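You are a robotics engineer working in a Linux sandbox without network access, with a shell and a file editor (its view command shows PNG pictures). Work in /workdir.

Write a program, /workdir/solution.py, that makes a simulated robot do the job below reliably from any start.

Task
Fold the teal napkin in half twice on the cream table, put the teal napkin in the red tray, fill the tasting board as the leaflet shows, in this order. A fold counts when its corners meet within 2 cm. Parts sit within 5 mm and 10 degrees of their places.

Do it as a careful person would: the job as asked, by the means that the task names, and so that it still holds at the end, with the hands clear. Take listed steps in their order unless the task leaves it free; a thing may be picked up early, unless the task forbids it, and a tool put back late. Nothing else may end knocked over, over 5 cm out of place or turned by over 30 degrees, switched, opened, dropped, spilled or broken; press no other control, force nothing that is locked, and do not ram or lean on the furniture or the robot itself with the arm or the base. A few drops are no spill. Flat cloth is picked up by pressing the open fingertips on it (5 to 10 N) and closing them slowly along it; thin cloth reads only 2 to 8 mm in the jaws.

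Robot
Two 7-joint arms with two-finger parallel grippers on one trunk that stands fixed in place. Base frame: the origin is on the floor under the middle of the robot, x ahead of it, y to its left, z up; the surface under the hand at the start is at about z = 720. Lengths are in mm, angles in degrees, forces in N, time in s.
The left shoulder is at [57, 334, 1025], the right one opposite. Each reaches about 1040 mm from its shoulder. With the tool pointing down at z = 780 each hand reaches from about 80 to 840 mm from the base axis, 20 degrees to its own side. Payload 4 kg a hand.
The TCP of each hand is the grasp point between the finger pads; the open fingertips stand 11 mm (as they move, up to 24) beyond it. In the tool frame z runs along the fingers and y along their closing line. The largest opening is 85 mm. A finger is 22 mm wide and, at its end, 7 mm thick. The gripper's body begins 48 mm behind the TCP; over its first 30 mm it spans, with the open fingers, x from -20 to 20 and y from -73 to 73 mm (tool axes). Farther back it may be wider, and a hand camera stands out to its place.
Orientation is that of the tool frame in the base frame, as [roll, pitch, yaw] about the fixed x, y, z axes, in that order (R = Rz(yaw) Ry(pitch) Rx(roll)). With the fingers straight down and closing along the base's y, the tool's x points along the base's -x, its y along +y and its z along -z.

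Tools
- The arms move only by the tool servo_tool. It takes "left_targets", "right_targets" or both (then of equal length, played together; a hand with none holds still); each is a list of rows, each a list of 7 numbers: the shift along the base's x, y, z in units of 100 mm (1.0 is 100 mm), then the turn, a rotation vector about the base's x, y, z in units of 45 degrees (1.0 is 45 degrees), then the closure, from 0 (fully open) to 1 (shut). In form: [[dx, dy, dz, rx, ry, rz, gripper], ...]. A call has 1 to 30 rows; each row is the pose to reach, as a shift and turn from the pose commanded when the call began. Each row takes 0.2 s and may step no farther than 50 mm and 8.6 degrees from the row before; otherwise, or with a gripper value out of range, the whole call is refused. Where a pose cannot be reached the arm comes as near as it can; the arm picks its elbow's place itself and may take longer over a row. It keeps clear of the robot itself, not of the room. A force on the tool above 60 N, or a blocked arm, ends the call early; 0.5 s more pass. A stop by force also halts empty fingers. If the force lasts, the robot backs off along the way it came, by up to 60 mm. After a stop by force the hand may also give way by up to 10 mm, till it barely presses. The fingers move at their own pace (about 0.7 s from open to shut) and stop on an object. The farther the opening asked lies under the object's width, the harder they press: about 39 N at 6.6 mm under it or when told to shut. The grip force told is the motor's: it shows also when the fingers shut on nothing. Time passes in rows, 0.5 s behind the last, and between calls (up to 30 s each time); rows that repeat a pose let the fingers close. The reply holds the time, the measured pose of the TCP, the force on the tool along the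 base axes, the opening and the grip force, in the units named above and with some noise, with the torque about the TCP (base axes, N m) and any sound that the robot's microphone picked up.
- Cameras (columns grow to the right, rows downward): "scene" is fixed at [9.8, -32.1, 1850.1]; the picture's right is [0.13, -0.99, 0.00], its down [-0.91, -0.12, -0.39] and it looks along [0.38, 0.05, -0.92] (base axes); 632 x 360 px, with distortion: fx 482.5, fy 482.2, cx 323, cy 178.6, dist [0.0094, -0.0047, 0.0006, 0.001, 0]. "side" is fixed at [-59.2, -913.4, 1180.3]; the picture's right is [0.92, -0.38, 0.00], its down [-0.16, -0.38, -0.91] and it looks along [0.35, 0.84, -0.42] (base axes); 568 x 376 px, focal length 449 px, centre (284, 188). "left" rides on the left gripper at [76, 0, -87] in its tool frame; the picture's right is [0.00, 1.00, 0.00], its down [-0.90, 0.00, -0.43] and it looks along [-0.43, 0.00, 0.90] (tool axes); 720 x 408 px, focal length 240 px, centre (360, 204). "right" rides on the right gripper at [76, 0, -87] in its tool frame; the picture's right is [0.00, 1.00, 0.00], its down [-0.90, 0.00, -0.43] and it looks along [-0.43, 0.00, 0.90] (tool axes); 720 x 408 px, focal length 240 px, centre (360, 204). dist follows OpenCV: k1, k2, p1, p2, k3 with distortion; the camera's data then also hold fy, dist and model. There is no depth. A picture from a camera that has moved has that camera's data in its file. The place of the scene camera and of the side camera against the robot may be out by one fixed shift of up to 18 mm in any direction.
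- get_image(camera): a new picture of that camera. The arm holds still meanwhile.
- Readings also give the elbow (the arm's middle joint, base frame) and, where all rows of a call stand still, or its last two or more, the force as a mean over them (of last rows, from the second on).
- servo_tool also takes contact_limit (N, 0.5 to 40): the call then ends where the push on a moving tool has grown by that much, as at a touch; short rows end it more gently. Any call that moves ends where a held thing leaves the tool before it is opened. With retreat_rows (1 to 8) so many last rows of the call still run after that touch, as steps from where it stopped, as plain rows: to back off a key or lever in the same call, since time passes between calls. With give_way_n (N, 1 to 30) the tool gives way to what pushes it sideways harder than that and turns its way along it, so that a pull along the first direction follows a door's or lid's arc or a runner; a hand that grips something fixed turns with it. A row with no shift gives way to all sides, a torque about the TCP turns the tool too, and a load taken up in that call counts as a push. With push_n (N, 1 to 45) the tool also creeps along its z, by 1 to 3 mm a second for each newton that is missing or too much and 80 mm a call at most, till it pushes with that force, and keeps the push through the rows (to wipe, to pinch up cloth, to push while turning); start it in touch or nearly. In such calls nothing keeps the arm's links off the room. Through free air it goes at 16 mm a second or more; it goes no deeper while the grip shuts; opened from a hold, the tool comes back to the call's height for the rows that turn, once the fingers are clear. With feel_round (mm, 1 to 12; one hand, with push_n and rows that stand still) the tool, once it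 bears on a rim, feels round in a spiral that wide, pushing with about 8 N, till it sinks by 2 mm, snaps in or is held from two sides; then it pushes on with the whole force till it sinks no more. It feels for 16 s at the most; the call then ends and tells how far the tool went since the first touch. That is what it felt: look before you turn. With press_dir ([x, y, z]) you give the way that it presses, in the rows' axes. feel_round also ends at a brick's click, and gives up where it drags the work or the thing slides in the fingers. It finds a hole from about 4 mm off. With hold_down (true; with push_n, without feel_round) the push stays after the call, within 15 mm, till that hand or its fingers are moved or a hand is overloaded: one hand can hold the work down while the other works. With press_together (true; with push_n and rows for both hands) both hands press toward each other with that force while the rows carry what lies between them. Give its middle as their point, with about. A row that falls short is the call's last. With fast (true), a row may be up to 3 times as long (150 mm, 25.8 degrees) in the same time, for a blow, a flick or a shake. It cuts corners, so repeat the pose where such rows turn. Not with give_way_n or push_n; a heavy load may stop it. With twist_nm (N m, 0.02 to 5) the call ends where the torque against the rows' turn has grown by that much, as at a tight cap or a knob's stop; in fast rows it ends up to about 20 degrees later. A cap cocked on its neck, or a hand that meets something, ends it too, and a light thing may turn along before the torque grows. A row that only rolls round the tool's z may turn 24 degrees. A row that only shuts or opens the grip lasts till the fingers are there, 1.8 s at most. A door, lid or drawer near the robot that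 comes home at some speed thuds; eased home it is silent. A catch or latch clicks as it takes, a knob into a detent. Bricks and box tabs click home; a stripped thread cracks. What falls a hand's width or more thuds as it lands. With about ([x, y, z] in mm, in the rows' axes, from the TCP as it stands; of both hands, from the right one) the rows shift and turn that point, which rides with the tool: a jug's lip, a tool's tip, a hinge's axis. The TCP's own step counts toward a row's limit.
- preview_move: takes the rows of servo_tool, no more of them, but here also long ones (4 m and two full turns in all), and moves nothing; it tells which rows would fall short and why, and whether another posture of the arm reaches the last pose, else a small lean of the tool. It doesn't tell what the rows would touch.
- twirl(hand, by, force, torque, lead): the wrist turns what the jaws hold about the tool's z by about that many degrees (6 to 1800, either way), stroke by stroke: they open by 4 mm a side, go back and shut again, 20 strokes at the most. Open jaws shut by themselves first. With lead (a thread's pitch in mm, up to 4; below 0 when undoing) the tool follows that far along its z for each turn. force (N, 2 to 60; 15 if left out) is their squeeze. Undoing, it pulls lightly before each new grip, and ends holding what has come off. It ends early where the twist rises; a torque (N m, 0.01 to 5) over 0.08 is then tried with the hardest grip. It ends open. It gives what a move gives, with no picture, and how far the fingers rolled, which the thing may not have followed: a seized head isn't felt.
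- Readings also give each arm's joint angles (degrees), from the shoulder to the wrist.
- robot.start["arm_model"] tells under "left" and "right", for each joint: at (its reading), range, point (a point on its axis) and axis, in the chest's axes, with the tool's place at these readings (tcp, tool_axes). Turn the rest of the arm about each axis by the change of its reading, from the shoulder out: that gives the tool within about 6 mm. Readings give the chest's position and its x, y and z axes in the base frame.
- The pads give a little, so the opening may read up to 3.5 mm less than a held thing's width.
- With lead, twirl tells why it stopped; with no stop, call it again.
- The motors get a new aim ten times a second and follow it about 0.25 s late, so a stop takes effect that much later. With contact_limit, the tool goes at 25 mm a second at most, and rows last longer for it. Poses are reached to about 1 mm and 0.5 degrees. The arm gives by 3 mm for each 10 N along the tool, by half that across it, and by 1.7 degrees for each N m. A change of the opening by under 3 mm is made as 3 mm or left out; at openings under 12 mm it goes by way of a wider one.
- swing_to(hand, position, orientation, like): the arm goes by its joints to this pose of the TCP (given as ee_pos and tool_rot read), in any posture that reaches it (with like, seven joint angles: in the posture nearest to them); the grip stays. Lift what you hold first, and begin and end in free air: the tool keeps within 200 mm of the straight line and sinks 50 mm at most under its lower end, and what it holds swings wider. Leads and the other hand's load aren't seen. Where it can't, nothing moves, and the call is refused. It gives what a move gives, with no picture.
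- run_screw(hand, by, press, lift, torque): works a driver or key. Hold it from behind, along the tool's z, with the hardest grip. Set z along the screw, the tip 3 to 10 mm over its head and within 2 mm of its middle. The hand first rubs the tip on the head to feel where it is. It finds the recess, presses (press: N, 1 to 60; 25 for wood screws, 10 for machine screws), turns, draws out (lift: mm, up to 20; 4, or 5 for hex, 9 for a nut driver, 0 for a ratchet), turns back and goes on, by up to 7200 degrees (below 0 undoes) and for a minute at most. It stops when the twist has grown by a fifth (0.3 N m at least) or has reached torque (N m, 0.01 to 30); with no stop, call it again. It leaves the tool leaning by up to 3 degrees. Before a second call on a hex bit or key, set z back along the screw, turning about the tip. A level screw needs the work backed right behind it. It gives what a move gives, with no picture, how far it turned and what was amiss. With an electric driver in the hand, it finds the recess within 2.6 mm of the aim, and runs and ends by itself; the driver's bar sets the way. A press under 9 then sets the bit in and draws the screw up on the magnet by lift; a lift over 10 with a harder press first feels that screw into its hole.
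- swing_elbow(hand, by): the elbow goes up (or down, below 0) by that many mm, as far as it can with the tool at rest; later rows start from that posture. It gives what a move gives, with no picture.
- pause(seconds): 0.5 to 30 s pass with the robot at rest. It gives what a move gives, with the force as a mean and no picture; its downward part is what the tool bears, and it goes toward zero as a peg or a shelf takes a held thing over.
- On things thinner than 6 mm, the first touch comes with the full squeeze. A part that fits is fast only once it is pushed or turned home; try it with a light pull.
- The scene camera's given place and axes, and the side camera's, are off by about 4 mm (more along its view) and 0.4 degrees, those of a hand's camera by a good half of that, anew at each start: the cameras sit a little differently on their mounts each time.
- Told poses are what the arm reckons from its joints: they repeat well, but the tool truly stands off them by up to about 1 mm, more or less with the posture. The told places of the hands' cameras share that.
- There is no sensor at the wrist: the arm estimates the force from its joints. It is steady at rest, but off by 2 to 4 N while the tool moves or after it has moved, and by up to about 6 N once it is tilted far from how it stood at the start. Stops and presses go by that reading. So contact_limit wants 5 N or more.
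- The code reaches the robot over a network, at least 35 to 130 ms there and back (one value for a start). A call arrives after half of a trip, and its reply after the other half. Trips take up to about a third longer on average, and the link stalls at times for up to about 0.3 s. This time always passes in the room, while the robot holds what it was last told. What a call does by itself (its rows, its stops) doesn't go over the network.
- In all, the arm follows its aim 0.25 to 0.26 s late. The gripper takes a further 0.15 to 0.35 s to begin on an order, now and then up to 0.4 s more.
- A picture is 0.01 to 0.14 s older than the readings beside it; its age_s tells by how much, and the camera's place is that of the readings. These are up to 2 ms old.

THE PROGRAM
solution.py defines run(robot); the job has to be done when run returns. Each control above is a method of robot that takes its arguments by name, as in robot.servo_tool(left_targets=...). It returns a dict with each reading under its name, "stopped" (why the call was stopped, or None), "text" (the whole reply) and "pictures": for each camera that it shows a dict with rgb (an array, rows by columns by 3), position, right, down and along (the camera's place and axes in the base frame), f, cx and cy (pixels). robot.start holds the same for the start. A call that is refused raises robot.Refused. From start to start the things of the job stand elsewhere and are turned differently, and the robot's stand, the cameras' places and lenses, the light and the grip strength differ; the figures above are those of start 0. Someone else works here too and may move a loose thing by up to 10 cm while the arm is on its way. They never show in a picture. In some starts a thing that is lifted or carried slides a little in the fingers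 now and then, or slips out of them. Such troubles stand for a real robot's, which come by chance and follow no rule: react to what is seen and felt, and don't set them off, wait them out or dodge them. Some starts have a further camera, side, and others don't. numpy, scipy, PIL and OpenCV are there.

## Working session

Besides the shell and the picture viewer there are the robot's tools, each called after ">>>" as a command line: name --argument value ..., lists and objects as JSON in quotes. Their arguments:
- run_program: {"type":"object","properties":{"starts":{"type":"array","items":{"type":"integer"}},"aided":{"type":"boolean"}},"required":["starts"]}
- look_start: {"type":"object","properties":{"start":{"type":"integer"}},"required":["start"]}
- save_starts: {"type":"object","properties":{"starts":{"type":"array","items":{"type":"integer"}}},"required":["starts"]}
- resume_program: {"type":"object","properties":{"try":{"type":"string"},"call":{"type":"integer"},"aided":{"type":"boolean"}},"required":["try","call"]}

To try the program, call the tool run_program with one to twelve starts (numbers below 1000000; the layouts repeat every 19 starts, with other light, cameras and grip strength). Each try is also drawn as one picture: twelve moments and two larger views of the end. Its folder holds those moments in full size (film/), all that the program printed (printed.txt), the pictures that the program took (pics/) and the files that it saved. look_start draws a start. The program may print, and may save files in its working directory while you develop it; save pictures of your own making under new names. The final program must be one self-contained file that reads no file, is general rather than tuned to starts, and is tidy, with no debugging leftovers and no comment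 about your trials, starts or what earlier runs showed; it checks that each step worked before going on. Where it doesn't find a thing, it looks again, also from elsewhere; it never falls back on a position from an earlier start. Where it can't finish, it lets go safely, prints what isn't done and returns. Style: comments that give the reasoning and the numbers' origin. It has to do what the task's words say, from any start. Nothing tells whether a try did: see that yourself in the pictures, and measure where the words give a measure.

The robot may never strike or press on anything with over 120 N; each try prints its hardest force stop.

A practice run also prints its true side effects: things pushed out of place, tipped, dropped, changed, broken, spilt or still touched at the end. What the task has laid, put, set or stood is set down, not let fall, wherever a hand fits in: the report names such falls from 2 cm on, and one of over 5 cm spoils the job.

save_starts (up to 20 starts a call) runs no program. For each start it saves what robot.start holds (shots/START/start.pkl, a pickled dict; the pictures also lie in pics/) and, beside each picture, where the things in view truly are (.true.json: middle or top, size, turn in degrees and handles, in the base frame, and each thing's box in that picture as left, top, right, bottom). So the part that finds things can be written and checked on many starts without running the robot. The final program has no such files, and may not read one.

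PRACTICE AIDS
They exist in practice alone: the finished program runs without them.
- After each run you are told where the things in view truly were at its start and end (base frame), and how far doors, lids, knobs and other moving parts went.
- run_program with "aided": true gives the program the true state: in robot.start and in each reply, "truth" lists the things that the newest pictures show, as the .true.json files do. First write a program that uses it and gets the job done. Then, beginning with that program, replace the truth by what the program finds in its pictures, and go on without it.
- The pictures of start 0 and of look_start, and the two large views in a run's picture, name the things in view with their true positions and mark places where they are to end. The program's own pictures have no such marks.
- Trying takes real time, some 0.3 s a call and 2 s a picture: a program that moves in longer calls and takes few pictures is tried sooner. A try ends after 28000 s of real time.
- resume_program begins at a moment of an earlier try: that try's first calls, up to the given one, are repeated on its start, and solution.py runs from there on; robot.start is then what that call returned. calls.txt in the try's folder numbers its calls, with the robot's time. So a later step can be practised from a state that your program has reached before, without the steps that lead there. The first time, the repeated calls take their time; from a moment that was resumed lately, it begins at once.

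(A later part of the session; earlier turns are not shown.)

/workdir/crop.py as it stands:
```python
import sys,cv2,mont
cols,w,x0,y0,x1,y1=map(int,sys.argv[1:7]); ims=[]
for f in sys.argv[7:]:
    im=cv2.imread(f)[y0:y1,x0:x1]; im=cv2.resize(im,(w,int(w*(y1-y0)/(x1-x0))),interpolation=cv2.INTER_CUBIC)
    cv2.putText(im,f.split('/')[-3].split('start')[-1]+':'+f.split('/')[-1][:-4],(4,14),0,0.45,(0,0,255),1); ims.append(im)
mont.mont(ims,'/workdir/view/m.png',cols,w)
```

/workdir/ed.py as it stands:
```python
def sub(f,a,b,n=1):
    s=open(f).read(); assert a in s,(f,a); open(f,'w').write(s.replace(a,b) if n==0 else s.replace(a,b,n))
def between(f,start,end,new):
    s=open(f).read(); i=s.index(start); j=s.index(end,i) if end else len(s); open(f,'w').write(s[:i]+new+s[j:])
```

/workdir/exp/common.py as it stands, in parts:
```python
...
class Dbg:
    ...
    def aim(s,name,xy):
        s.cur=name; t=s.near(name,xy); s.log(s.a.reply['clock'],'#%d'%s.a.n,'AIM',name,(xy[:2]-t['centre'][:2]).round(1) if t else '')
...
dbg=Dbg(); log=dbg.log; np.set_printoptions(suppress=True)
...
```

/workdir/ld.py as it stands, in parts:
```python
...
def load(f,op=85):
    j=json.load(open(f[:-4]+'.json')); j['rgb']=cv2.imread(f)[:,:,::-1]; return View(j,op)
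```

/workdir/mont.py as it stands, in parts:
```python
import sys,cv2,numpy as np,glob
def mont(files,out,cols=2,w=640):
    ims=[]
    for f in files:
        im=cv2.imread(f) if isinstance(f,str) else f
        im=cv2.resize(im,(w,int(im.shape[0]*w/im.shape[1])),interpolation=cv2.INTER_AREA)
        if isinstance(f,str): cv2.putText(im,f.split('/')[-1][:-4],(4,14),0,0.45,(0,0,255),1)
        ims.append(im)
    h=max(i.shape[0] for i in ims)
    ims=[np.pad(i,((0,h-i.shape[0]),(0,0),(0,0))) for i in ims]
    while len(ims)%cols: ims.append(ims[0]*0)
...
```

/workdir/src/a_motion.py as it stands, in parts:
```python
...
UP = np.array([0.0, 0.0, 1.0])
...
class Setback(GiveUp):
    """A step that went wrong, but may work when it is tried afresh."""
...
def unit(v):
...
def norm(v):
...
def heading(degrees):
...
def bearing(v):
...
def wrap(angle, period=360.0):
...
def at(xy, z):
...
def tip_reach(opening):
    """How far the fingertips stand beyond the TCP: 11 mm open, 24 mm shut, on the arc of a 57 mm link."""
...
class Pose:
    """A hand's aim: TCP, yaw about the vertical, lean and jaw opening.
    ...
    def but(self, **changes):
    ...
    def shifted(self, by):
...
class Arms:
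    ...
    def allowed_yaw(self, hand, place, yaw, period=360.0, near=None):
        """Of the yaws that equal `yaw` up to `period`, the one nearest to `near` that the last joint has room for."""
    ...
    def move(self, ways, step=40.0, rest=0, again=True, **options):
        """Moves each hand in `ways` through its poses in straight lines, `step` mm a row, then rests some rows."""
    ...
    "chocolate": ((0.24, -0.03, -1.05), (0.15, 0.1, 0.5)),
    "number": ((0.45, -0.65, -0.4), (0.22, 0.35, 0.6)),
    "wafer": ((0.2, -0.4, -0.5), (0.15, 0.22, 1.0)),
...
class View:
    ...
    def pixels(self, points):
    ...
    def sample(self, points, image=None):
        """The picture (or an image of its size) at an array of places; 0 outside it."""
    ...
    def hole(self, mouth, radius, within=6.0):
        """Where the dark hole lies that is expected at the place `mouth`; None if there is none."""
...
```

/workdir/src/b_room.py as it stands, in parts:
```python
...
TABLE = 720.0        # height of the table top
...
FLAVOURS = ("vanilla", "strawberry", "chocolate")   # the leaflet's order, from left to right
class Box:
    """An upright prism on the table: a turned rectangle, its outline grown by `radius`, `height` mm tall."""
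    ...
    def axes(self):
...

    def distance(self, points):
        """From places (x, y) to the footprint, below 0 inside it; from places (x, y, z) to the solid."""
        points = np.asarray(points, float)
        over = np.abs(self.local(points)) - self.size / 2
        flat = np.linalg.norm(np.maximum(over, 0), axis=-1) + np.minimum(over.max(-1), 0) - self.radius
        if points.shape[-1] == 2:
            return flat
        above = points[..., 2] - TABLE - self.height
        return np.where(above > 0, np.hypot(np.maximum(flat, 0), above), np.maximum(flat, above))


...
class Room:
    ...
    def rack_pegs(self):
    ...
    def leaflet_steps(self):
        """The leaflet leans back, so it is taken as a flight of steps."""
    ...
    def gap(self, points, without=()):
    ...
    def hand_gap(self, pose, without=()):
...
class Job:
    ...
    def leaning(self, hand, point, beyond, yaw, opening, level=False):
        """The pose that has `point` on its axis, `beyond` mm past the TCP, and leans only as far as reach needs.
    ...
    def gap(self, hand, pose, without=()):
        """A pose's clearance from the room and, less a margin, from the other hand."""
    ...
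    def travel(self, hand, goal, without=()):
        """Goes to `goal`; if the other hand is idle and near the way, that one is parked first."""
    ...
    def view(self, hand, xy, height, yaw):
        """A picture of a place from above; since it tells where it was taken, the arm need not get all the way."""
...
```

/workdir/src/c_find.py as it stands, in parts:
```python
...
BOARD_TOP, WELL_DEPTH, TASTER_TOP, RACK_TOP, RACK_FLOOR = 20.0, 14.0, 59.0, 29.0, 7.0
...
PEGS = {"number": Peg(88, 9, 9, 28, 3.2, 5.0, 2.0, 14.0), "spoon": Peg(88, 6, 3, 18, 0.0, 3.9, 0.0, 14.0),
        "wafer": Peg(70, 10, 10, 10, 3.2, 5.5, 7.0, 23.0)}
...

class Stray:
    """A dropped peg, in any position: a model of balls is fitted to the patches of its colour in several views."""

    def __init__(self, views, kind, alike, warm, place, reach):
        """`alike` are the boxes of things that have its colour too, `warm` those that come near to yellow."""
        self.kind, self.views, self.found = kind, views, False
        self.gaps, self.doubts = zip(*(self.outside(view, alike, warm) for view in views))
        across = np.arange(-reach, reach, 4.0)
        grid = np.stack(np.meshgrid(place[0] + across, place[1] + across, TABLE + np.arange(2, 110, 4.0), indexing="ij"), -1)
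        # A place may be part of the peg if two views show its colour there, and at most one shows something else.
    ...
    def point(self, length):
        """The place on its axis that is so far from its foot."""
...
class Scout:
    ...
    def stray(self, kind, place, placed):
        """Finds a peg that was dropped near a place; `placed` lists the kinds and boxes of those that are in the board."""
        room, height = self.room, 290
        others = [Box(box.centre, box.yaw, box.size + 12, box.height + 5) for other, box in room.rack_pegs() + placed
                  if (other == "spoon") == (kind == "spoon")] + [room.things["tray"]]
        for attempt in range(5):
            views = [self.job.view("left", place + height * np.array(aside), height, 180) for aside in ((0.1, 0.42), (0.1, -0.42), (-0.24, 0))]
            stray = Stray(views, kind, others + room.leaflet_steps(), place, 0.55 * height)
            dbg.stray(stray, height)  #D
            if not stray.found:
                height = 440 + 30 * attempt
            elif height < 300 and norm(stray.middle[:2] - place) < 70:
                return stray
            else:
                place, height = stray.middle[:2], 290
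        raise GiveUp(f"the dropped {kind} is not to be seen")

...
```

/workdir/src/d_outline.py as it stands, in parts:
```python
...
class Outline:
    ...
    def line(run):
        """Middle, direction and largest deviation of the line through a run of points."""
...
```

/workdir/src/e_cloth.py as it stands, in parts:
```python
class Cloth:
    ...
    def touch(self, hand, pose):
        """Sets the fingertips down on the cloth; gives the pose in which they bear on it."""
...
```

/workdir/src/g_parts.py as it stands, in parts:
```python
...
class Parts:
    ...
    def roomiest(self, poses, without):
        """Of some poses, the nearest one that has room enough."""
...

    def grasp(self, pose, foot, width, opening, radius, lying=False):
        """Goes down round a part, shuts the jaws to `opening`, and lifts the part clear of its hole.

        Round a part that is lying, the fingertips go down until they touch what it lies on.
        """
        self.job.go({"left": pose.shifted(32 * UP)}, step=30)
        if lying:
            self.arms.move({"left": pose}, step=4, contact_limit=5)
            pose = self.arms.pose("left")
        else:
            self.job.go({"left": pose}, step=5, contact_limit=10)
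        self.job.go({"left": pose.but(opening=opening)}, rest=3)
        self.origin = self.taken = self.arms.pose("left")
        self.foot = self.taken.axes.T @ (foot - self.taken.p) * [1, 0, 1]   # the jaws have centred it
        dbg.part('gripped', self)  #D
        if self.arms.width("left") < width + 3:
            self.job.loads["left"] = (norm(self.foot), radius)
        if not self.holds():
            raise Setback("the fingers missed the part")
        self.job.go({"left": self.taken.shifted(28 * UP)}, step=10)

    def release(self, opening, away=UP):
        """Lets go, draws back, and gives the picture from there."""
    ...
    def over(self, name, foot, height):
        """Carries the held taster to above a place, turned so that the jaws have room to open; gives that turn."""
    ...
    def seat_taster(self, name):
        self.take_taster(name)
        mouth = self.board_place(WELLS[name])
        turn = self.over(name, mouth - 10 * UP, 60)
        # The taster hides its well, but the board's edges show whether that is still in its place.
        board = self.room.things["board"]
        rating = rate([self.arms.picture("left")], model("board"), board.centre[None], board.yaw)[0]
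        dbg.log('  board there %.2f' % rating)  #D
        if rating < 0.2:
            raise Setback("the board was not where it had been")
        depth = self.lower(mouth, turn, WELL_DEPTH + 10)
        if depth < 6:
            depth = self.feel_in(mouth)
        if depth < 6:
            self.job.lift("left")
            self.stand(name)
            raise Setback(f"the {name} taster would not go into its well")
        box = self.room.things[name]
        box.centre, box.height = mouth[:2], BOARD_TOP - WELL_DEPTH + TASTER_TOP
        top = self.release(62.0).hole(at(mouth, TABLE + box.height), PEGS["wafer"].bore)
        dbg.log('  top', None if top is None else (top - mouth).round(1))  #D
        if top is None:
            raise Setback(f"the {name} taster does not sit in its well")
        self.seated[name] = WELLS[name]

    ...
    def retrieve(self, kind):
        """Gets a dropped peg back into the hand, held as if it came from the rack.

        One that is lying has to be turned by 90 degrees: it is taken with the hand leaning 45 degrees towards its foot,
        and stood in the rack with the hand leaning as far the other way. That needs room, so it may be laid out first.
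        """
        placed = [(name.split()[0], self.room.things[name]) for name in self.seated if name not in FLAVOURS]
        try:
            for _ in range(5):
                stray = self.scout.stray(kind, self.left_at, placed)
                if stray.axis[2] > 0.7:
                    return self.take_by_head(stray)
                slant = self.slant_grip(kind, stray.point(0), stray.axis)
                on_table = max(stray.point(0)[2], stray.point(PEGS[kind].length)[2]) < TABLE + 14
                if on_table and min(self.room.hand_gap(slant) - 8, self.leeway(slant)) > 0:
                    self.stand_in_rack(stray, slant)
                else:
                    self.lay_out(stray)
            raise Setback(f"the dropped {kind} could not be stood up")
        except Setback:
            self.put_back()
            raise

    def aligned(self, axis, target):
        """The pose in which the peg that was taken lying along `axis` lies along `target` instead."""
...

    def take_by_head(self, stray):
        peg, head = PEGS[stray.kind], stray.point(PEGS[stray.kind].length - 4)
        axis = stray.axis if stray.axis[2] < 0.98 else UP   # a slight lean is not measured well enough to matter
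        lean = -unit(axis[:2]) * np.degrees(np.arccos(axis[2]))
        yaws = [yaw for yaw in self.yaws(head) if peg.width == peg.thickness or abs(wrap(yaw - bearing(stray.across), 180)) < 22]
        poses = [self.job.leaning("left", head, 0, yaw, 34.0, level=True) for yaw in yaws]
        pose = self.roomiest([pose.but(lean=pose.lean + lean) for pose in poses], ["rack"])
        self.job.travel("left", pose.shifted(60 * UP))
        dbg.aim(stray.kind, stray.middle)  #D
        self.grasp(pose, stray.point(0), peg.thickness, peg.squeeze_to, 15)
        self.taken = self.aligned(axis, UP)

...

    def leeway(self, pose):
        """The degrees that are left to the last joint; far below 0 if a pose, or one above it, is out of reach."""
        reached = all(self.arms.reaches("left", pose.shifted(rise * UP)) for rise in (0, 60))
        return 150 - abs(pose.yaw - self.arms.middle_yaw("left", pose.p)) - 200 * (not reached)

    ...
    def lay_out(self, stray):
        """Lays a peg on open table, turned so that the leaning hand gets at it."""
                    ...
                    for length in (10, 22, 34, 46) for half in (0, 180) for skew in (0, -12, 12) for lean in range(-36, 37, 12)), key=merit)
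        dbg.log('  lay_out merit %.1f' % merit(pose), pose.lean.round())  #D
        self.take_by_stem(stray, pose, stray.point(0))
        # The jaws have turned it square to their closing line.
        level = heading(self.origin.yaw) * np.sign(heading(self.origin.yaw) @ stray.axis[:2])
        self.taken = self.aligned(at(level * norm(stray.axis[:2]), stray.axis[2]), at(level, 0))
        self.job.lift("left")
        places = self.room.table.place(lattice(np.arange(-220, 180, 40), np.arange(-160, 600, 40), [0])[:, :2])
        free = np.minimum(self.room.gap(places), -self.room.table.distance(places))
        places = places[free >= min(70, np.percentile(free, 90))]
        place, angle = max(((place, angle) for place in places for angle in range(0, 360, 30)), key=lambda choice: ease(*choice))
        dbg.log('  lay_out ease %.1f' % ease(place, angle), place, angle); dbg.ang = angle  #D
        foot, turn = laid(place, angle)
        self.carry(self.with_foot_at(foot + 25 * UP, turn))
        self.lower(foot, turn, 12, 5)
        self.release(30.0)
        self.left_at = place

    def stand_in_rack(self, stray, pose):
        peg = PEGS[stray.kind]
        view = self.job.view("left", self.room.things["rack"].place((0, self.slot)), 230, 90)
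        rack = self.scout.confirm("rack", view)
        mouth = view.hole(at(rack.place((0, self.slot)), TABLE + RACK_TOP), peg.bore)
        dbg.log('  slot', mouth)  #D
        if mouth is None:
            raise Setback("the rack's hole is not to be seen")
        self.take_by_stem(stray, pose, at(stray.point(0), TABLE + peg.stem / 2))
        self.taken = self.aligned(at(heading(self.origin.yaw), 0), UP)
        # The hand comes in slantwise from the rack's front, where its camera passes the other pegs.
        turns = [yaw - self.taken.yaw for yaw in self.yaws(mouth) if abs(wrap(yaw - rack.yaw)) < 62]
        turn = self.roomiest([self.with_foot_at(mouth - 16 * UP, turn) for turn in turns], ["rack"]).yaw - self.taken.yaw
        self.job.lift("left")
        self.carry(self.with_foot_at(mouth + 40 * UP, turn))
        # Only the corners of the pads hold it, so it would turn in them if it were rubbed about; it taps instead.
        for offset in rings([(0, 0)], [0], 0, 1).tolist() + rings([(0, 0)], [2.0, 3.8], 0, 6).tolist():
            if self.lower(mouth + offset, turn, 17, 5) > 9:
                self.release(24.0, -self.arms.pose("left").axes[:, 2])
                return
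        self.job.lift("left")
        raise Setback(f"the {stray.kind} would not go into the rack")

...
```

```bash
cd /workdir && cat > /tmp/e.py <<'E'
from ed import *
sub('src/b_room.py','''    def distance(self, points):
        """From places (x, y) to the footprint''','''    def grown(self, by):
        """The square-cornered box round this one, larger by so much on every side."""
        return Box(self.centre, self.yaw, self.size + 2 * (self.radius + by), self.height + by)

    def distance(self, points):
        """From places (x, y) to the footprint''')
between('src/c_find.py','''        others = [Box(box.centre, box.yaw, box.size + 12''','''            dbg.stray(stray, height)''','''        alike = [box.grown(6) for other, box in room.rack_pegs() + placed if (other == "spoon") == (kind == "spoon")]
        alike += [room.things["tray"]] + room.leaflet_steps() + [room.things["vanilla"].grown(-3)] * (kind != "spoon")
        warm = [room.things[name].grown(4) for name in ("board",) + FLAVOURS]
        for attempt in range(5):
            views = [self.job.view("left", place + height * np.array(aside), height, 180)
                     for aside in ((0.15, 0.42), (0.15, -0.42), (-0.12, 0))]
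            stray = Stray(views, kind, alike, warm, place, 0.55 * height)
''')
between('src/g_parts.py','''                if stray.axis[2] > 0.7:''','''            raise Setback(f"the dropped {kind} could not''','''                if stray.axis[2] > 0.7:
                    # The fit puts a standing peg some 3 mm too high, and does not tell a slight lean well.
                    return self.take_by_head(kind, stray.point(-3), stray.axis if stray.axis[2] < 0.98 else UP, bearing(stray.across))
                slant = self.slant_grip(kind, stray.point(0), stray.axis)
                on_table = max(stray.point(0)[2], stray.point(PEGS[kind].length)[2]) < TABLE + 15
                if on_table and min(self.room.hand_gap(slant) - 8, self.leeway(slant)) > 0:
                    foot, across = self.stand_in_rack(stray, slant)
                    return self.take_by_head(kind, foot, UP, across)
                self.lay_out(stray)
''')
between('src/g_parts.py','''    def take_by_head(self, stray):''','''    def leeway(self, pose):''','''    def take_by_head(self, kind, foot, axis, across):
        """Takes a peg that stands along `axis`, with the width of its head along the bearing `across`."""
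        peg = PEGS[kind]
        head, lean = foot + (peg.length - 4) * axis, -unit(axis[:2]) * np.degrees(np.arccos(axis[2]))
        yaws = [yaw for yaw in self.yaws(head) if peg.width == peg.thickness or abs(wrap(yaw - across, 180)) < 22]
        poses = [self.job.leaning("left", head, 0, yaw, 34.0, level=True) for yaw in yaws]
        pose = self.roomiest([pose.but(lean=pose.lean + lean) for pose in poses], ["rack"])
        self.job.travel("left", pose.shifted(60 * UP))
        dbg.aim(kind, foot + peg.length / 2 * axis)  #D
        self.grasp(pose, foot, peg.thickness, peg.squeeze_to, 15)
        self.taken = self.aligned(axis, UP)

    def stem_grip(self, kind, point, yaw, lean):
        """The pose with the fingertips round a point of the stem, or on the table; it leans about the closing line."""
        opening = PEGS[kind].stem + 18
        tips = at(point, max(point[2] - 7, TABLE - 1.5) + 11 * np.sin(np.radians(abs(lean))))
        pose = Pose(tips, self.arms.allowed_yaw("left", point, yaw), lean * heading(yaw), opening)
        return pose.shifted(-tip_reach(opening) * pose.axes[:, 2])

    def slant_grip(self, kind, foot, axis):
        return self.stem_grip(kind, at(foot + 37 * axis, TABLE), bearing(axis), -45)

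''')
sub('src/g_parts.py','''self.arms.move({"left": pose}, step=4, contact_limit=5)
            pose = self.arms.pose("left")''','''self.arms.move({"left": pose}, step=4, contact_limit=9)
            pose = self.arms.pose("left")''')
sub('src/g_parts.py','''        free = np.minimum(self.room.gap(places), -self.room.table.distance(places))
        places = places[free''','''        places = places[(places[:, 0] > 320) & (places[:, 1] > -80)]   # elsewhere the leaning arm would meet the robot
        free = np.minimum(self.room.gap(places), -self.room.table.distance(places))
        places = places[free''')
sub('src/g_parts.py','''    def stand_in_rack(self, stray, pose):
        peg''','''    def stand_in_rack(self, stray, pose):
        """Stands a lying peg in its old slot; gives its foot and the bearing of its head's width there."""
        peg''')
sub('src/g_parts.py','''                self.release(24.0, -self.arms.pose("left").axes[:, 2])
                return
''','''                self.release(24.0, -self.arms.pose("left").axes[:, 2])
                return at(mouth, TABLE + RACK_FLOOR), self.arms.yaw["left"] + 90
''')
# loads: the ball that stands for a carried part
sub('src/g_parts.py','''def grasp(self, pose, foot, width, opening, radius, lying=False):
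        """Goes down round a part, shuts the jaws to `opening`, and lifts the part clear of its hole.

        Round a part that is lying,''','''def grasp(self, pose, foot, width, opening, radius, lying=False):
        """Goes down round a part, shuts the jaws to `opening`, and lifts the part clear of its hole.

        `radius` is the room that it needs round its lower end. Round a part that is lying,''')
sub('src/g_parts.py','''self.job.loads["left"] = (norm(self.foot), radius)''','''self.job.loads["left"] = (norm(self.foot) - 0.8 * radius, radius)''')
sub('src/g_parts.py','''turn = self.over(name, mouth - 10 * UP, 60)''','''turn = self.over(name, mouth - 10 * UP, 30)''')
E
PYTHONPATH=. python3 /tmp/e.py && sed -n '/def grasp/,/def release/p' src/g_parts.py; grep -n "loads" src/*.py
```

```text
    def grasp(self, pose, foot, width, opening, radius, lying=False):
        """Goes down round a part, shuts the jaws to `opening`, and lifts the part clear of its hole.

        `radius` is the room that it needs round its lower end. Round a part that is lying, the fingertips go down until they touch what it lies on.
        """
        self.job.go({"left": pose.shifted(32 * UP)}, step=30)
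        if lying:
            self.arms.move({"left": pose}, step=4, contact_limit=9)
            pose = self.arms.pose("left")
        else:
            self.job.go({"left": pose}, step=5, contact_limit=10)
        self.job.go({"left": pose.but(opening=opening)}, rest=3)
        self.origin = self.taken = self.arms.pose("left")
        self.foot = self.taken.axes.T @ (foot - self.taken.p) * [1, 0, 1]   # the jaws have centred it
        dbg.part('gripped', self)  #D
        if self.arms.width("left") < width + 3:
            self.job.loads["left"] = (norm(self.foot) - 0.8 * radius, radius)
        if not self.holds():
            raise Setback("the fingers missed the part")
        self.job.go({"left": self.taken.shifted(28 * UP)}, step=10)

    def release(self, opening, away=UP):
src/b_room.py:119:        self.loads = {}   # for a hand that carries a part: how far that hangs below the TCP, and its radius
src/b_room.py:156:        now, (below, load_radius) = self.arms.pose(hand), self.loads.get(hand, (0.0, 0.0))
src/b_room.py:157:        if hand in self.loads:
src/b_room.py:168:        if hand not in self.loads:
src/b_room.py:176:        if OTHER[hand] not in self.loads and other.opening > 30 and other.p[2] > TABLE + 120:
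src/b_room.py:179:        self.go({hand: [start, end, goal]}, step=32 if hand in self.loads else 45)
src/b_room.py:201:        if hand not in self.loads:
src/b_room.py:217:        if hand not in self.loads and abs(self.arms.reply[hand + "_joint angles"][0]) > 85:
src/g_parts.py:40:        if self.job.loads.pop("left", None):
src/g_parts.py:47:        return "left" in self.job.loads
src/g_parts.py:70:            self.job.loads["left"] = (norm(self.foot) - 0.8 * radius, radius)
src/g_parts.py:116:        view = self.job.view("left", board.centre, 250 + self.job.loads.get("left", (0,))[0] / 2, 180)
src/g_parts.py:226:            if "left" in self.job.loads:
```

```bash
cd /workdir && python3 - <<'E'
from ed import *
sub('src/g_parts.py','''        `radius` is the room that it needs round its lower end. Round a part that is lying, the fingertips go down until they touch what it lies on.''','''        `radius` is the room that the part needs. Round one that is lying, the fingertips go down until they touch.''')
E
grep -n "LOST\|STEP\|found choc" runs/071_start1955/log.txt | sed -n 1,30p | cut -c1-140; ls runs/071_start1955/pics | wc -l; cat pt.py; python3 - <<'E'
import json
for t in json.load(open(__import__('glob').glob('/workdir/shots/0/pics/*scene.true.json')[0])):
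    if 'taster' in t['name']: print(t)
E
```

```text
16:  found chocolate 0.66 [606. 344.] err [1.6 3. ] 
21:STEP number in hole 1 54.3
29:   70.3 LOST true [569 268 719] tilt 76 yaw -103.0 w 29.9 0.0 F [-2. -1.  2.] heard: thud
39:STEP vanilla taster 128.4
48:STEP strawberry taster 149.3
51:   152.0 LOST true [473 263 726] tilt 0 yaw -112.0 w 69.9 0.0 F [-2.  0.  2.]
63:STEP chocolate taster 185.4
64:  found chocolate 0.83 [604. 344.] err [0.3 3. ] 
69:   196.9 LOST true [463 106 715] tilt 56 yaw -61.0 w 45.3 0.1 F [-1.  1.  1.]
70:  found chocolate 0.57 [516. 225.] err [ 53.  118.6] 
73:  found chocolate 0.47 [517. 210.] err [ 54.3 104. ] 
75:   212.9 LOST true [463 106 715] tilt 56 yaw -61.0 w 70.4 0.1 F [-1.  0.  2.]
76:  found chocolate 0.59 [463. 129.] err [-0.4 23.1] 
79:  found chocolate 0.61 [470. 137.] err [ 7.2 31.1] 
83:   232.9 LOST true [456 102 717] tilt 37 yaw -28.0 w 45.5 0.8 F [ 0. -1.  3.]
84:  found chocolate 0.62 [468. 104.] err [9.2 6.2] 
87:  found chocolate 0.63 [472.  98.] err [13.2 -0. ] 
92:STEP wafer in vanilla 257.4
108:STEP wafer in strawberry 294.5
118:STEP wafer in chocolate 315.3
120:STEP spoon in hole 2 315.3
128:   329.0 LOST true [533 220 738] tilt 90 yaw 86.0 w 29.9 0.0 F [-1.  0.  1.] heard: thud
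161:STEP spoon in hole 3 458.7
166:   466.0 LOST true [699 182 727] tilt 0 yaw -85.0 w 0.0 26.2 F [-1. -0.  1.]
174:   490.8 LOST true [699 182 727] tilt 0 yaw -85.0 w 0.0 26.8 F [-1. -1.  3.]
182:   515.9 LOST true [699 182 727] tilt 0 yaw -85.0 w 0.0 24.4 F [ 0. -1.  1.]
191:STEP spoon in hole 4 541.0
196:   547.4 LOST true [699 182 727] tilt 0 yaw -85.0 w 0.0 26.7 F [0. 1. 1.]
204:   572.6 LOST true [699 182 727] tilt 0 yaw -85.0 w 0.0 24.3 F [-1.  0.  1.]
212:   597.6 LOST true [699 182 727] tilt 0 yaw -85.0 w 0.0 23.2 F [-2. -0.  2.]
312
import sys,glob
def near(run,s,t):
    d=f'runs/{run}_start{s}'; calls=[l.split() for l in open(d+'/calls.txt')]
    pics=[f for f in sorted(glob.glob(d+'/pics/*.png'),key=lambda f:int(f.split('/')[-1].split('_')[0])) if '/000_' not in f]
    gi=[c for c in calls if c[-1]=='get_image']; off=len(gi)-len(pics)
    return [pics[i-off] for i,c in enumerate(gi) if t[0]<float(c[1])<t[1]]
print(*near(sys.argv[1],sys.argv[2],(float(sys.argv[3]),float(sys.argv[4]))))Traceback (most recent call last):
  File "<stdin>", line 3, in <module>
TypeError: string indices must be integers, not 'str'
```

```bash
cd /workdir && python3 pt.py 071 1955 195 235; python3 pt.py 071 1950 190 210
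```

```text
runs/071_start1955/pics/154_scene.png runs/071_start1955/pics/158_left.png runs/071_start1955/pics/160_left.png runs/071_start1955/pics/162_left.png runs/071_start1955/pics/165_left.png runs/071_start1955/pics/167_left.png runs/071_start1955/pics/169_left.png runs/071_start1955/pics/170_scene.png runs/071_start1955/pics/174_left.png runs/071_start1955/pics/176_left.png runs/071_start1955/pics/178_left.png runs/071_start1955/pics/180_left.png runs/071_start1955/pics/183_left.png runs/071_start1955/pics/185_left.png runs/071_start1955/pics/189_scene.png
runs/071_start1950/pics/136_left.png runs/071_start1950/pics/140_scene.png runs/071_start1950/pics/144_left.png runs/071_start1950/pics/146_left.png runs/071_start1950/pics/148_left.png runs/071_start1950/pics/150_left.png runs/071_start1950/pics/153_left.png runs/071_start1950/pics/155_left.png runs/071_start1950/pics/156_scene.png
```

```bash
cd /workdir && python3 mont.py 2 720 runs/071_start1955/pics/160_left.png runs/071_start1955/pics/165_left.png runs/071_start1955/pics/167_left.png runs/071_start1950/pics/148_left.png runs/071_start1950/pics/150_left.png runs/071_start1950/pics/155_left.png; python3 - <<'E'
import json,glob
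j=json.load(open(glob.glob('/workdir/shots/0/pics/*scene.true.json')[0]))
for t in (j['things'] if 'things' in j else j.values()):
    if 'taster' in str(t): print(t)
E
```

```text
{'name': 'vanilla taster', 'centre': [428.0, 224.0, 750.0], 'size': [49.0, 49.0, 60.0], 'yaw': 161.0, 'tilt': 0, 'foot_top_z': [720.0, 780.0], 'box': [228, 171, 250, 194]}
{'name': 'strawberry taster', 'centre': [460.0, 82.0, 750.0], 'size': [49.0, 49.0, 60.0], 'yaw': -44.0, 'tilt': 0, 'foot_top_z': [720.0, 780.0], 'box': [288, 166, 310, 189]}
{'name': 'chocolate taster', 'centre': [466.0, 393.0, 750.0], 'size': [49.0, 49.0, 60.0], 'yaw': 99.0, 'tilt': 0, 'foot_top_z': [720.0, 780.0], 'box': [164, 150, 186, 172]}
```

View /workdir/view/m.png

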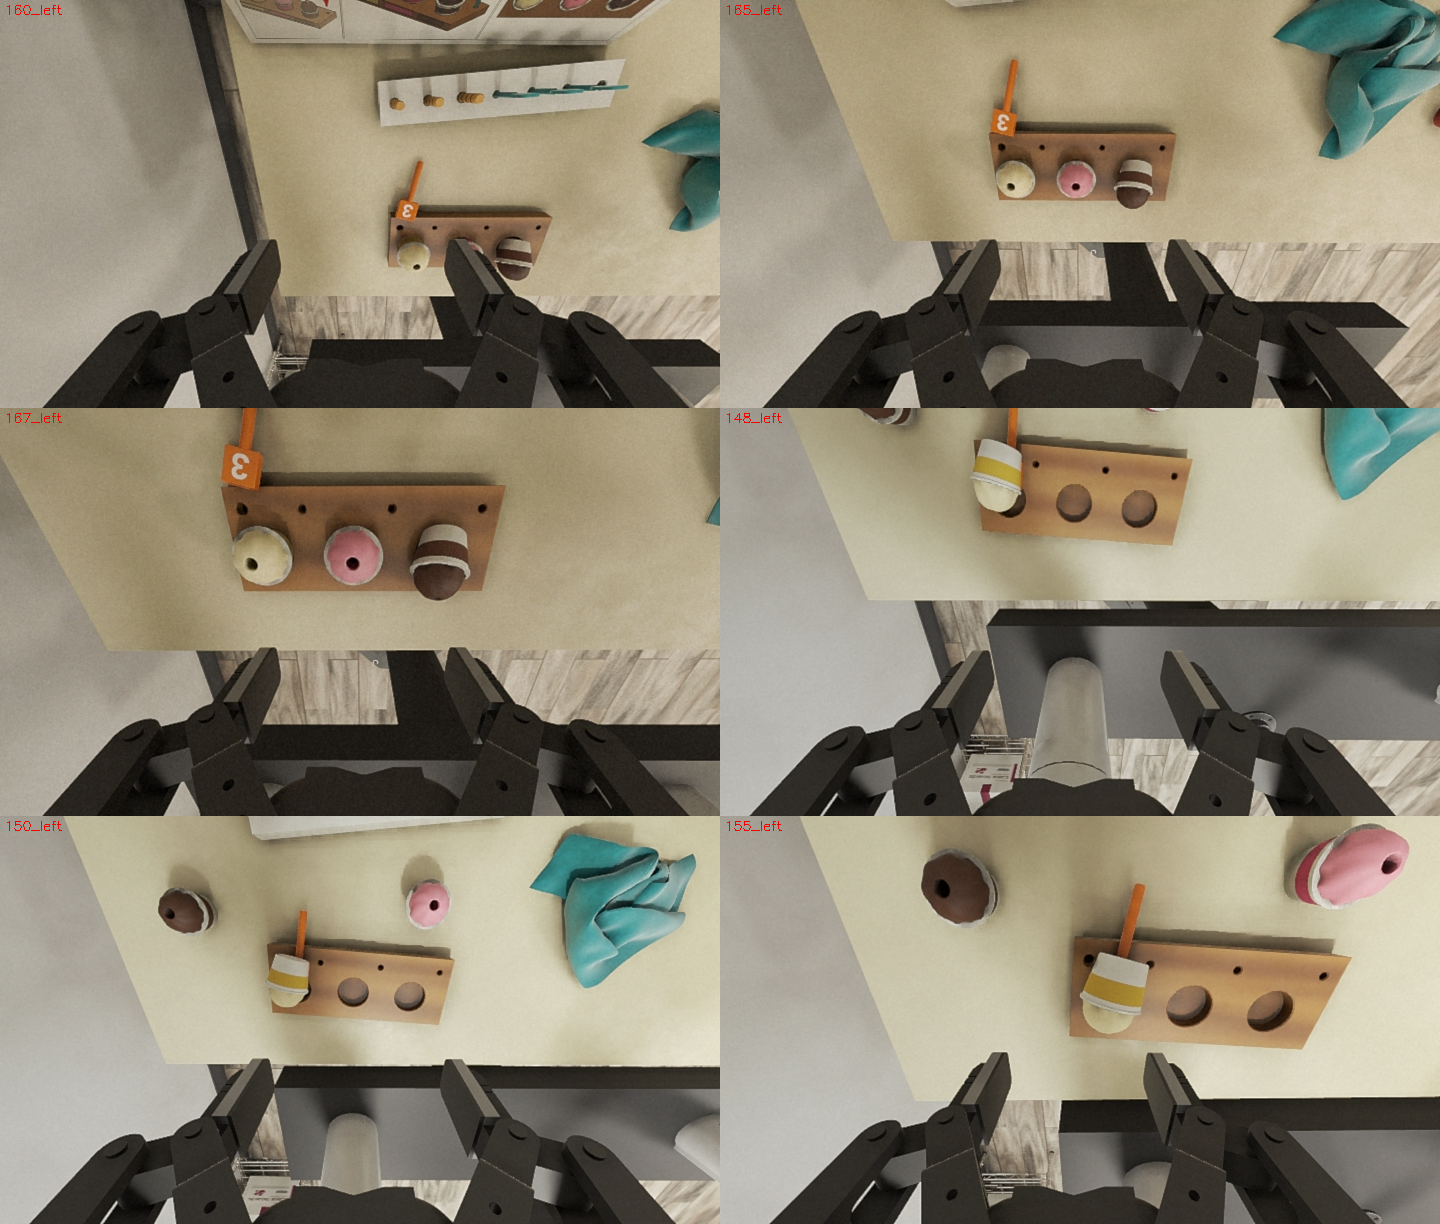

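```bash
cd /workdir && cat ld.py; for a in "1950 166 188" "1954 266 288" "1960 212 246" "1955 196 256"; do python3 pt.py 071 $a; done; python3 crop.py 3 480 180 10 340 130 runs/071_start1950/pics/155_left.png runs/071_start1950/pics/148_left.png >/dev/null; python3 - <<'E'
import cv2
a=cv2.imread('/workdir/runs/071_start1950/pics/155_left.png'); b=cv2.imread('/workdir/runs/071_start1955/pics/167_left.png')
import numpy as np
o=np.hstack([cv2.resize(a[120:240,330:450],None,fx=5,fy=5),cv2.resize(a[0:120,550:700],None,fx=5,fy=5),cv2.resize(b[90:210,390:490],None,fx=5,fy=5)]); cv2.imwrite('/workdir/view/m.png',o)
E
```

```text
import sys; sys.path.insert(0,'/workdir')
import json,numpy as np,cv2
src=open('/workdir/solution.py').read()
class D:
    def __getattr__(s,k): return lambda *a,**k:None
g={'dbg':D()}; exec(src,g); globals().update(g)
def load(f,op=85):
    j=json.load(open(f[:-4]+'.json')); j['rgb']=cv2.imread(f)[:,:,::-1]; return View(j,op)
runs/071_start1950/pics/113_left.png runs/071_start1950/pics/114_scene.png runs/071_start1950/pics/118_left.png runs/071_start1950/pics/120_left.png runs/071_start1950/pics/123_left.png runs/071_start1950/pics/125_left.png runs/071_start1950/pics/127_left.png runs/071_start1950/pics/129_left.png
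runs/071_start1954/pics/188_left.png runs/071_start1954/pics/189_scene.png runs/071_start1954/pics/193_left.png runs/071_start1954/pics/195_left.png runs/071_start1954/pics/197_left.png runs/071_start1954/pics/199_left.png runs/071_start1954/pics/201_left.png runs/071_start1954/pics/204_left.png
runs/071_start1960/pics/152_left.png runs/071_start1960/pics/153_scene.png runs/071_start1960/pics/157_left.png runs/071_start1960/pics/159_left.png runs/071_start1960/pics/161_left.png runs/071_start1960/pics/163_left.png runs/071_start1960/pics/166_left.png runs/071_start1960/pics/168_left.png runs/071_start1960/pics/172_scene.png runs/071_start1960/pics/176_left.png runs/071_start1960/pics/178_left.png runs/071_start1960/pics/180_left.png runs/071_start1960/pics/182_left.png runs/071_start1960/pics/185_left.png
runs/071_start1955/pics/154_scene.png runs/071_start1955/pics/158_left.png runs/071_start1955/pics/160_left.png runs/071_start1955/pics/162_left.png runs/071_start1955/pics/165_left.png runs/071_start1955/pics/167_left.png runs/071_start1955/pics/169_left.png runs/071_start1955/pics/170_scene.png runs/071_start1955/pics/174_left.png runs/071_start1955/pics/176_left.png runs/071_start1955/pics/178_left.png runs/071_start1955/pics/180_left.png runs/071_start1955/pics/183_left.png runs/071_start1955/pics/185_left.png runs/071_start1955/pics/189_scene.png runs/071_start1955/pics/193_left.png runs/071_start1955/pics/195_left.png runs/071_start1955/pics/197_left.png runs/071_start1955/pics/199_left.png runs/071_start1955/pics/202_left.png runs/071_start1955/pics/204_left.png
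```

View /workdir/view/m.png

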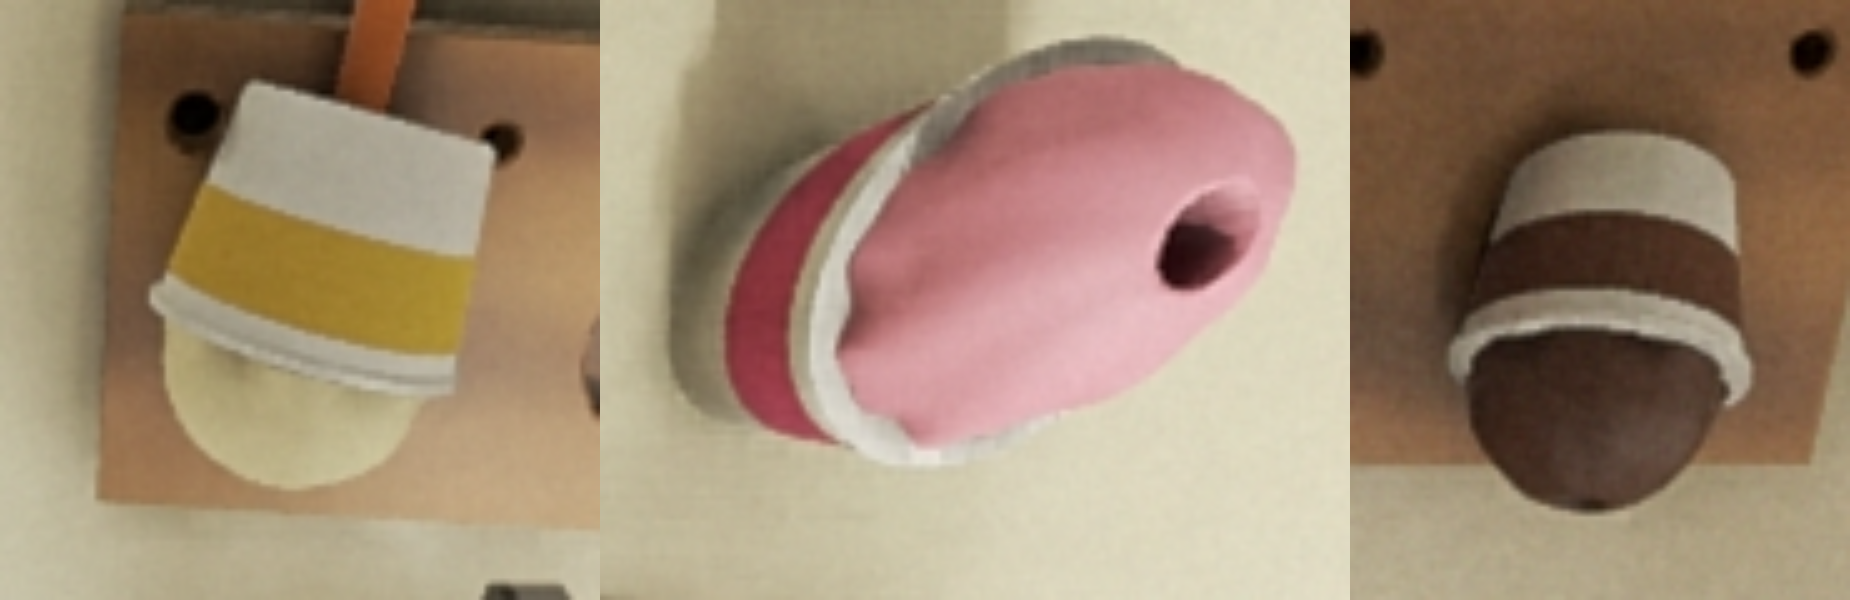

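```bash
cd /workdir && cat > /tmp/e.py <<'E'
from ed import *
sub('src/c_find.py','''class Stray:
''','''def tipped_taster(views, name, place, reach):
    """A taster in any position, found by a narrowing random search: the middle of its rim, its axis, and their rating."""
    # Rings on its surface: height over the rim, radius, and the angle by which they face towards its top.
    band = {"vanilla": "yellow band", "strawberry": "red", "chocolate": "chocolate"}[name]
    groups = [("cup", [(-32, 20, -6), (-21, 21, -6), (0.5, 24, 10)]), (band, [(-15, 21.5, -6), (-7, 22.3, -15)]),
              (name, [(8, 20, 15), (16, 16, 35), (22, 10, 60)]), ("dark", [(24, 2, 80)])]
    rng, around = np.random.default_rng(0), np.array([heading(angle) for angle in range(0, 360, 30)])

    def ratings(middles, axes):
        first = np.cross(axes, [0.6, 0.8, 0])
        first /= np.linalg.norm(first, axis=1, keepdims=True)
        out, along = (around @ np.stack([first, np.cross(axes, first)], 1))[:, None], axes[:, None, None]
        rating = np.ones(len(axes))
        for shade, profile in groups:
            height, radius, slope = np.array(profile, float).T[:, :, None, None]
            points = (middles[:, None, None] + height * along + radius * out).reshape(len(axes), -1, 3)
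            normals = (np.cos(np.radians(slope)) * out + np.sin(np.radians(slope)) * along).reshape(points.shape)
            fit, seen = 0.0, 0.0
            for view in views:
                sight = view.position - middles
                facing = np.clip(4 * np.einsum("ijk,ik->ij", normals, sight / np.linalg.norm(sight, axis=1, keepdims=True)), 0, 1)
                fit, seen = fit + (facing * view.sample(points, view.shade(shade))).sum(1), seen + facing.sum(1)
            rating *= (fit + 1.5) / (seen + 3) + 0.05 + 0.4 * (shade == "dark")   # what faces no camera counts as half right
        return rating ** (1 / len(groups))

    middles = at(place, TABLE + 45) + rng.uniform(-1, 1, (20000, 3)) * [reach, reach, 22]
    axes = rng.normal(size=middles.shape)
    for spread in (7, 5, 3.5, 2.5, 1.5, 1, 0):
        axes = np.column_stack([axes[:, :2], np.abs(axes[:, 2])]) / np.linalg.norm(axes, axis=1, keepdims=True)
        rating = ratings(middles, axes)
        best = np.argsort(-rating)[:int(20 * spread) + 1].repeat(30)
        middles, axes = (values[best] + rng.normal(size=(len(best), 3)) * spread * scale for values, scale in ((middles, 1), (axes, 0.04)))
    return middles[0], axes[0], rating.max()


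class Stray:
''')
sub('src/a_motion.py','''    "number": ((0.45''','''    "cup": ((-0.03, 0.15, -0.2), (0.08, 0.11, 0.7)),
    "yellow band": ((0.17, -1.0, -0.3), (0.16, 0.55, 0.8)),
    "number": ((0.45''')
E
PYTHONPATH=. python3 /tmp/e.py && ./build.sh && cat > tt.py <<'E'
from ld import *
import time
np.set_printoptions(suppress=True)
C=[(1950,'vanilla',[118,120,123,125],[325,408],35,721),(1950,'vanilla',[144,146,148,150],[355,406],82,735),(1954,'vanilla',[193,195,197,199],[410,338],23,728),
(1960,'vanilla',[157,159,161,163],[326,322],43,720),(1955,'chocolate',[158,160,162,165,167],[463,106],56,715),(1955,'chocolate',[193,195,197,199],[456,102],37,717),
(1955,'strawberry',[158,160,162,165,167],[468,185],0,726),(1955,'vanilla',[158,160,162,165,167],[473,263],0,726),(1950,'strawberry',[144,146,148,150],[460,180],0,720),(1950,'chocolate',[144,146,148,150],[466,520],0,720),(1955,'chocolate',[158,160,162],[463,400],0,0)]
ims=[]
for s,n,ps,tr,tilt,z in C:
    vs=[load(f'runs/071_start{s}/pics/{p:03d}_left.png') for p in ps]
    vs=[v for v in vs if v.sample(at(tr,750)[None,None],v.clear)[0,0]>0.5][-3:] or vs; t0=time.time()
    m,a,r=tipped_taster(vs,n,np.add(tr,[20,-20]),110)
    print(s,n,len(vs),'r %.2f'%r,'err',((m-5*a)[:2]-tr).round(1),'z',m[2].round(),'tilt',round(np.degrees(np.arccos(a[2]))),tilt,'az',round(bearing(a)),'%.1fs'%(time.time()-t0))
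    for v in vs[-2:]:
        c=v.pixels(m); im=cv2.warpAffine(v.rgb[:,:,::-1],np.float32([[3,0,120-3*c[0]],[0,3,120-3*c[1]]]),(240,240)); f=lambda p:tuple(int(x) for x in (v.pixels(p)-c)*3+120)
        u=unit(np.cross(a,[.6,.8,0])); w=np.cross(a,u)
        for h,rr in((0,24.5),(-35,19.5),(24,3)):
            for t in range(0,360,15): cv2.circle(im,f(m+h*a+rr*(np.cos(np.radians(t))*u+np.sin(np.radians(t))*w)),1,(255,0,0),-1)
        ims.append(im)
while len(ims)%8: ims.append(0*im)
cv2.imwrite('view/m.png',np.vstack([np.hstack(ims[i:i+8]) for i in range(0,len(ims),8)]))
E
python3 tt.py
```

```text
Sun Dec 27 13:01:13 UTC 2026
1950 vanilla 3 r 0.56 err [-85.6  53.2] z 725.0 tilt 32 35 az -41 0.7s
1950 vanilla 3 r 0.84 err [3.8 0.6] z 768.0 tilt 88 82 az 162 0.6s
1954 vanilla 3 r 0.57 err [-85.    9.9] z 728.0 tilt 27 23 az -20 0.6s
1960 vanilla 3 r 0.70 err [0.7 2.6] z 767.0 tilt 47 43 az 180 0.7s
1955 chocolate 3 r 0.90 err [ 2.3 -0.2] z 761.0 tilt 55 56 az 174 0.6s
1955 chocolate 3 r 0.82 err [ 6.  -3.1] z 763.0 tilt 38 37 az -158 0.6s
1955 strawberry 3 r 0.76 err [ 4.8 -3. ] z 761.0 tilt 7 0 az -10 0.7s
1955 vanilla 3 r 0.59 err [-88.2 -94.3] z 778.0 tilt 29 0 az -2 0.6s
1950 strawberry 2 r 0.75 err [-17.4  60.9] z 756.0 tilt 4 0 az 81 0.4s
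1950 chocolate 2 r 0.76 err [-29.7   5.8] z 746.0 tilt 37 0 az -52 0.4s
1955 chocolate 3 r 0.37 err [   6.  -101.4] z 754.0 tilt 78 0 az -32 0.6s
```

View /workdir/view/m.png

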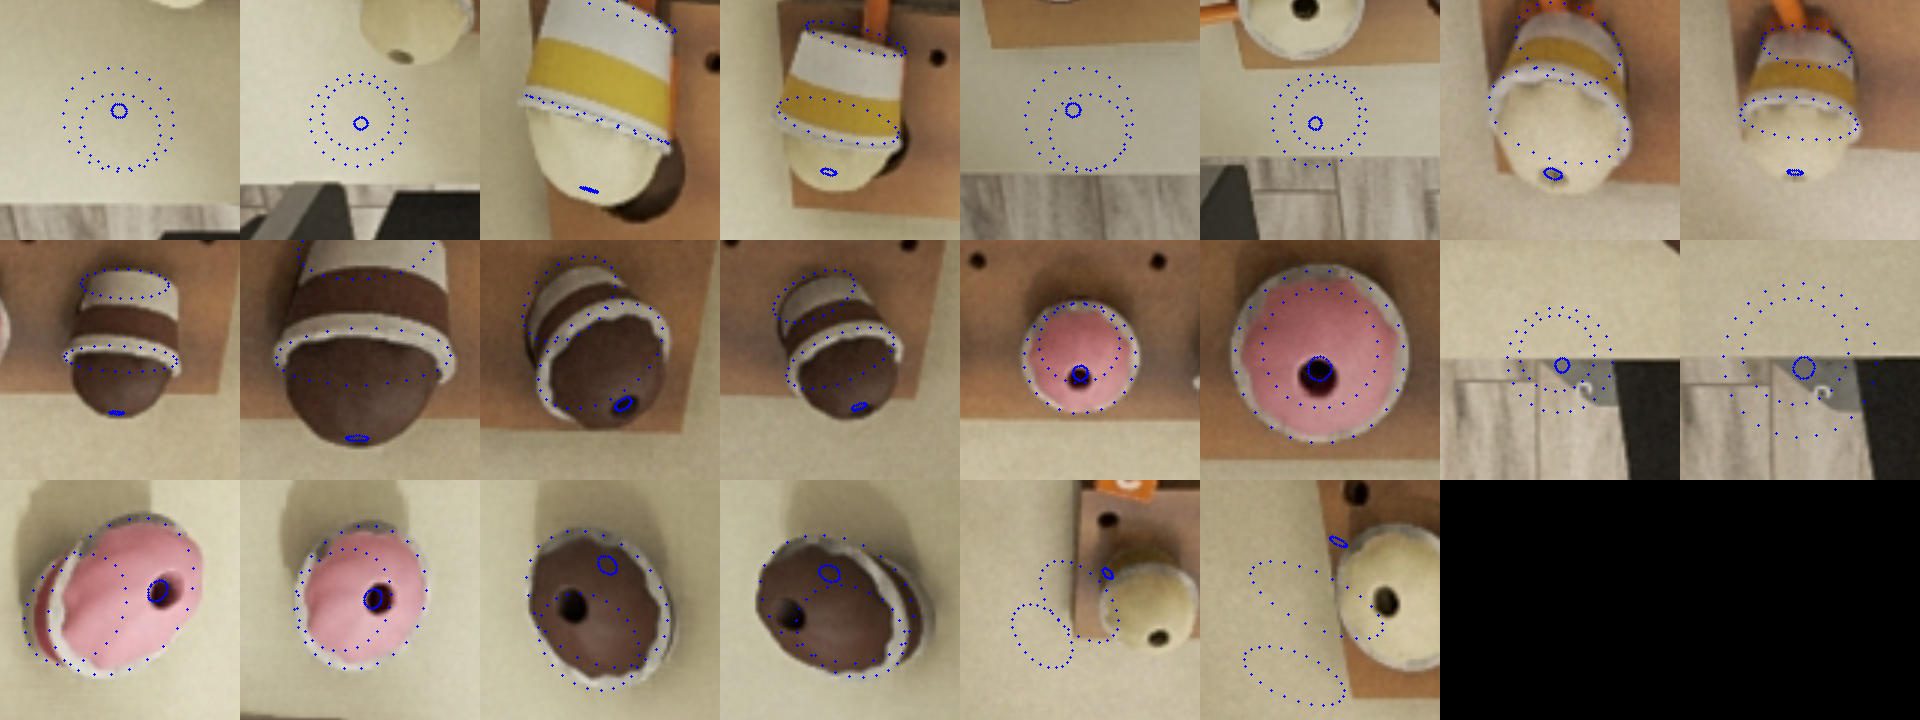

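```bash
cd /workdir && cat > /tmp/e.py <<'E'
from ed import *
between('src/c_find.py','''    groups = [("cup", [(-32''','''    rng, around =''','''    groups = [("cup", [(-32, 20, -6), (-21, 21, -6)]), (band, [(-15, 21.5, -6), (-7, 22.3, -15)]), ("cup", [(0, 24.3, 0), (1.5, 23.5, 70)]),
              (name, [(8, 20, 15), (16, 16, 35), (22, 10, 60)]), ("dark", [(24, 2.5, 70)])]
''')
sub('src/c_find.py','''(fit + 1.5) / (seen + 3) + 0.05 + 0.4 * (shade == "dark")   # what faces no camera counts as half right''','''(fit + 1.5) / (seen + 3) + 0.03 + 0.1 * (shade == "dark")   # what faces no camera counts as half right''')
sub('src/c_find.py','''rng.uniform(-1, 1, (20000, 3))''','''rng.uniform(-1, 1, (30000, 3))''')
sub('src/c_find.py','''    for spread in (7, 5, 3.5, 2.5, 1.5, 1, 0):''','''    for spread in (7, 6, 5, 4, 3, 2, 1.5, 1, 0):''')
sub('src/c_find.py','''[:int(20 * spread) + 1].repeat(30)''','''[:int(10 * spread ** 2) + 1].repeat(40)''')
E
PYTHONPATH=. python3 /tmp/e.py && ./build.sh && python3 tt.py
```

```text
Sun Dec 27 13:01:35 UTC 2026
1950 vanilla 3 r 0.50 err [-89.2 -89.4] z 790.0 tilt 32 35 az 16 1.7s
1950 vanilla 3 r 0.70 err [-1.3  1.4] z 777.0 tilt 69 82 az 166 1.6s
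1954 vanilla 3 r 0.49 err [-77.2 -10.8] z 780.0 tilt 26 23 az -20 1.7s
1960 vanilla 3 r 0.54 err [-94.1 -29.9] z 778.0 tilt 24 43 az -13 1.7s
1955 chocolate 3 r 0.76 err [ 2.4 -0.1] z 761.0 tilt 56 56 az 172 1.7s
1955 chocolate 3 r 0.59 err [-4.2 -8.5] z 761.0 tilt 20 37 az 53 1.6s
1955 strawberry 3 r 0.62 err [ 5.3 -3.6] z 762.0 tilt 7 0 az 8 1.7s
1955 vanilla 3 r 0.54 err [ -89.9 -102.7] z 773.0 tilt 25 0 az 8 1.6s
1950 strawberry 2 r 0.62 err [-18.3  56.2] z 759.0 tilt 15 0 az 81 1.2s
1950 chocolate 2 r 0.60 err [-32.2   1.5] z 766.0 tilt 19 0 az -87 1.2s
1955 chocolate 3 r 0.34 err [ 76.  121.4] z 751.0 tilt 40 0 az -70 1.6s
```

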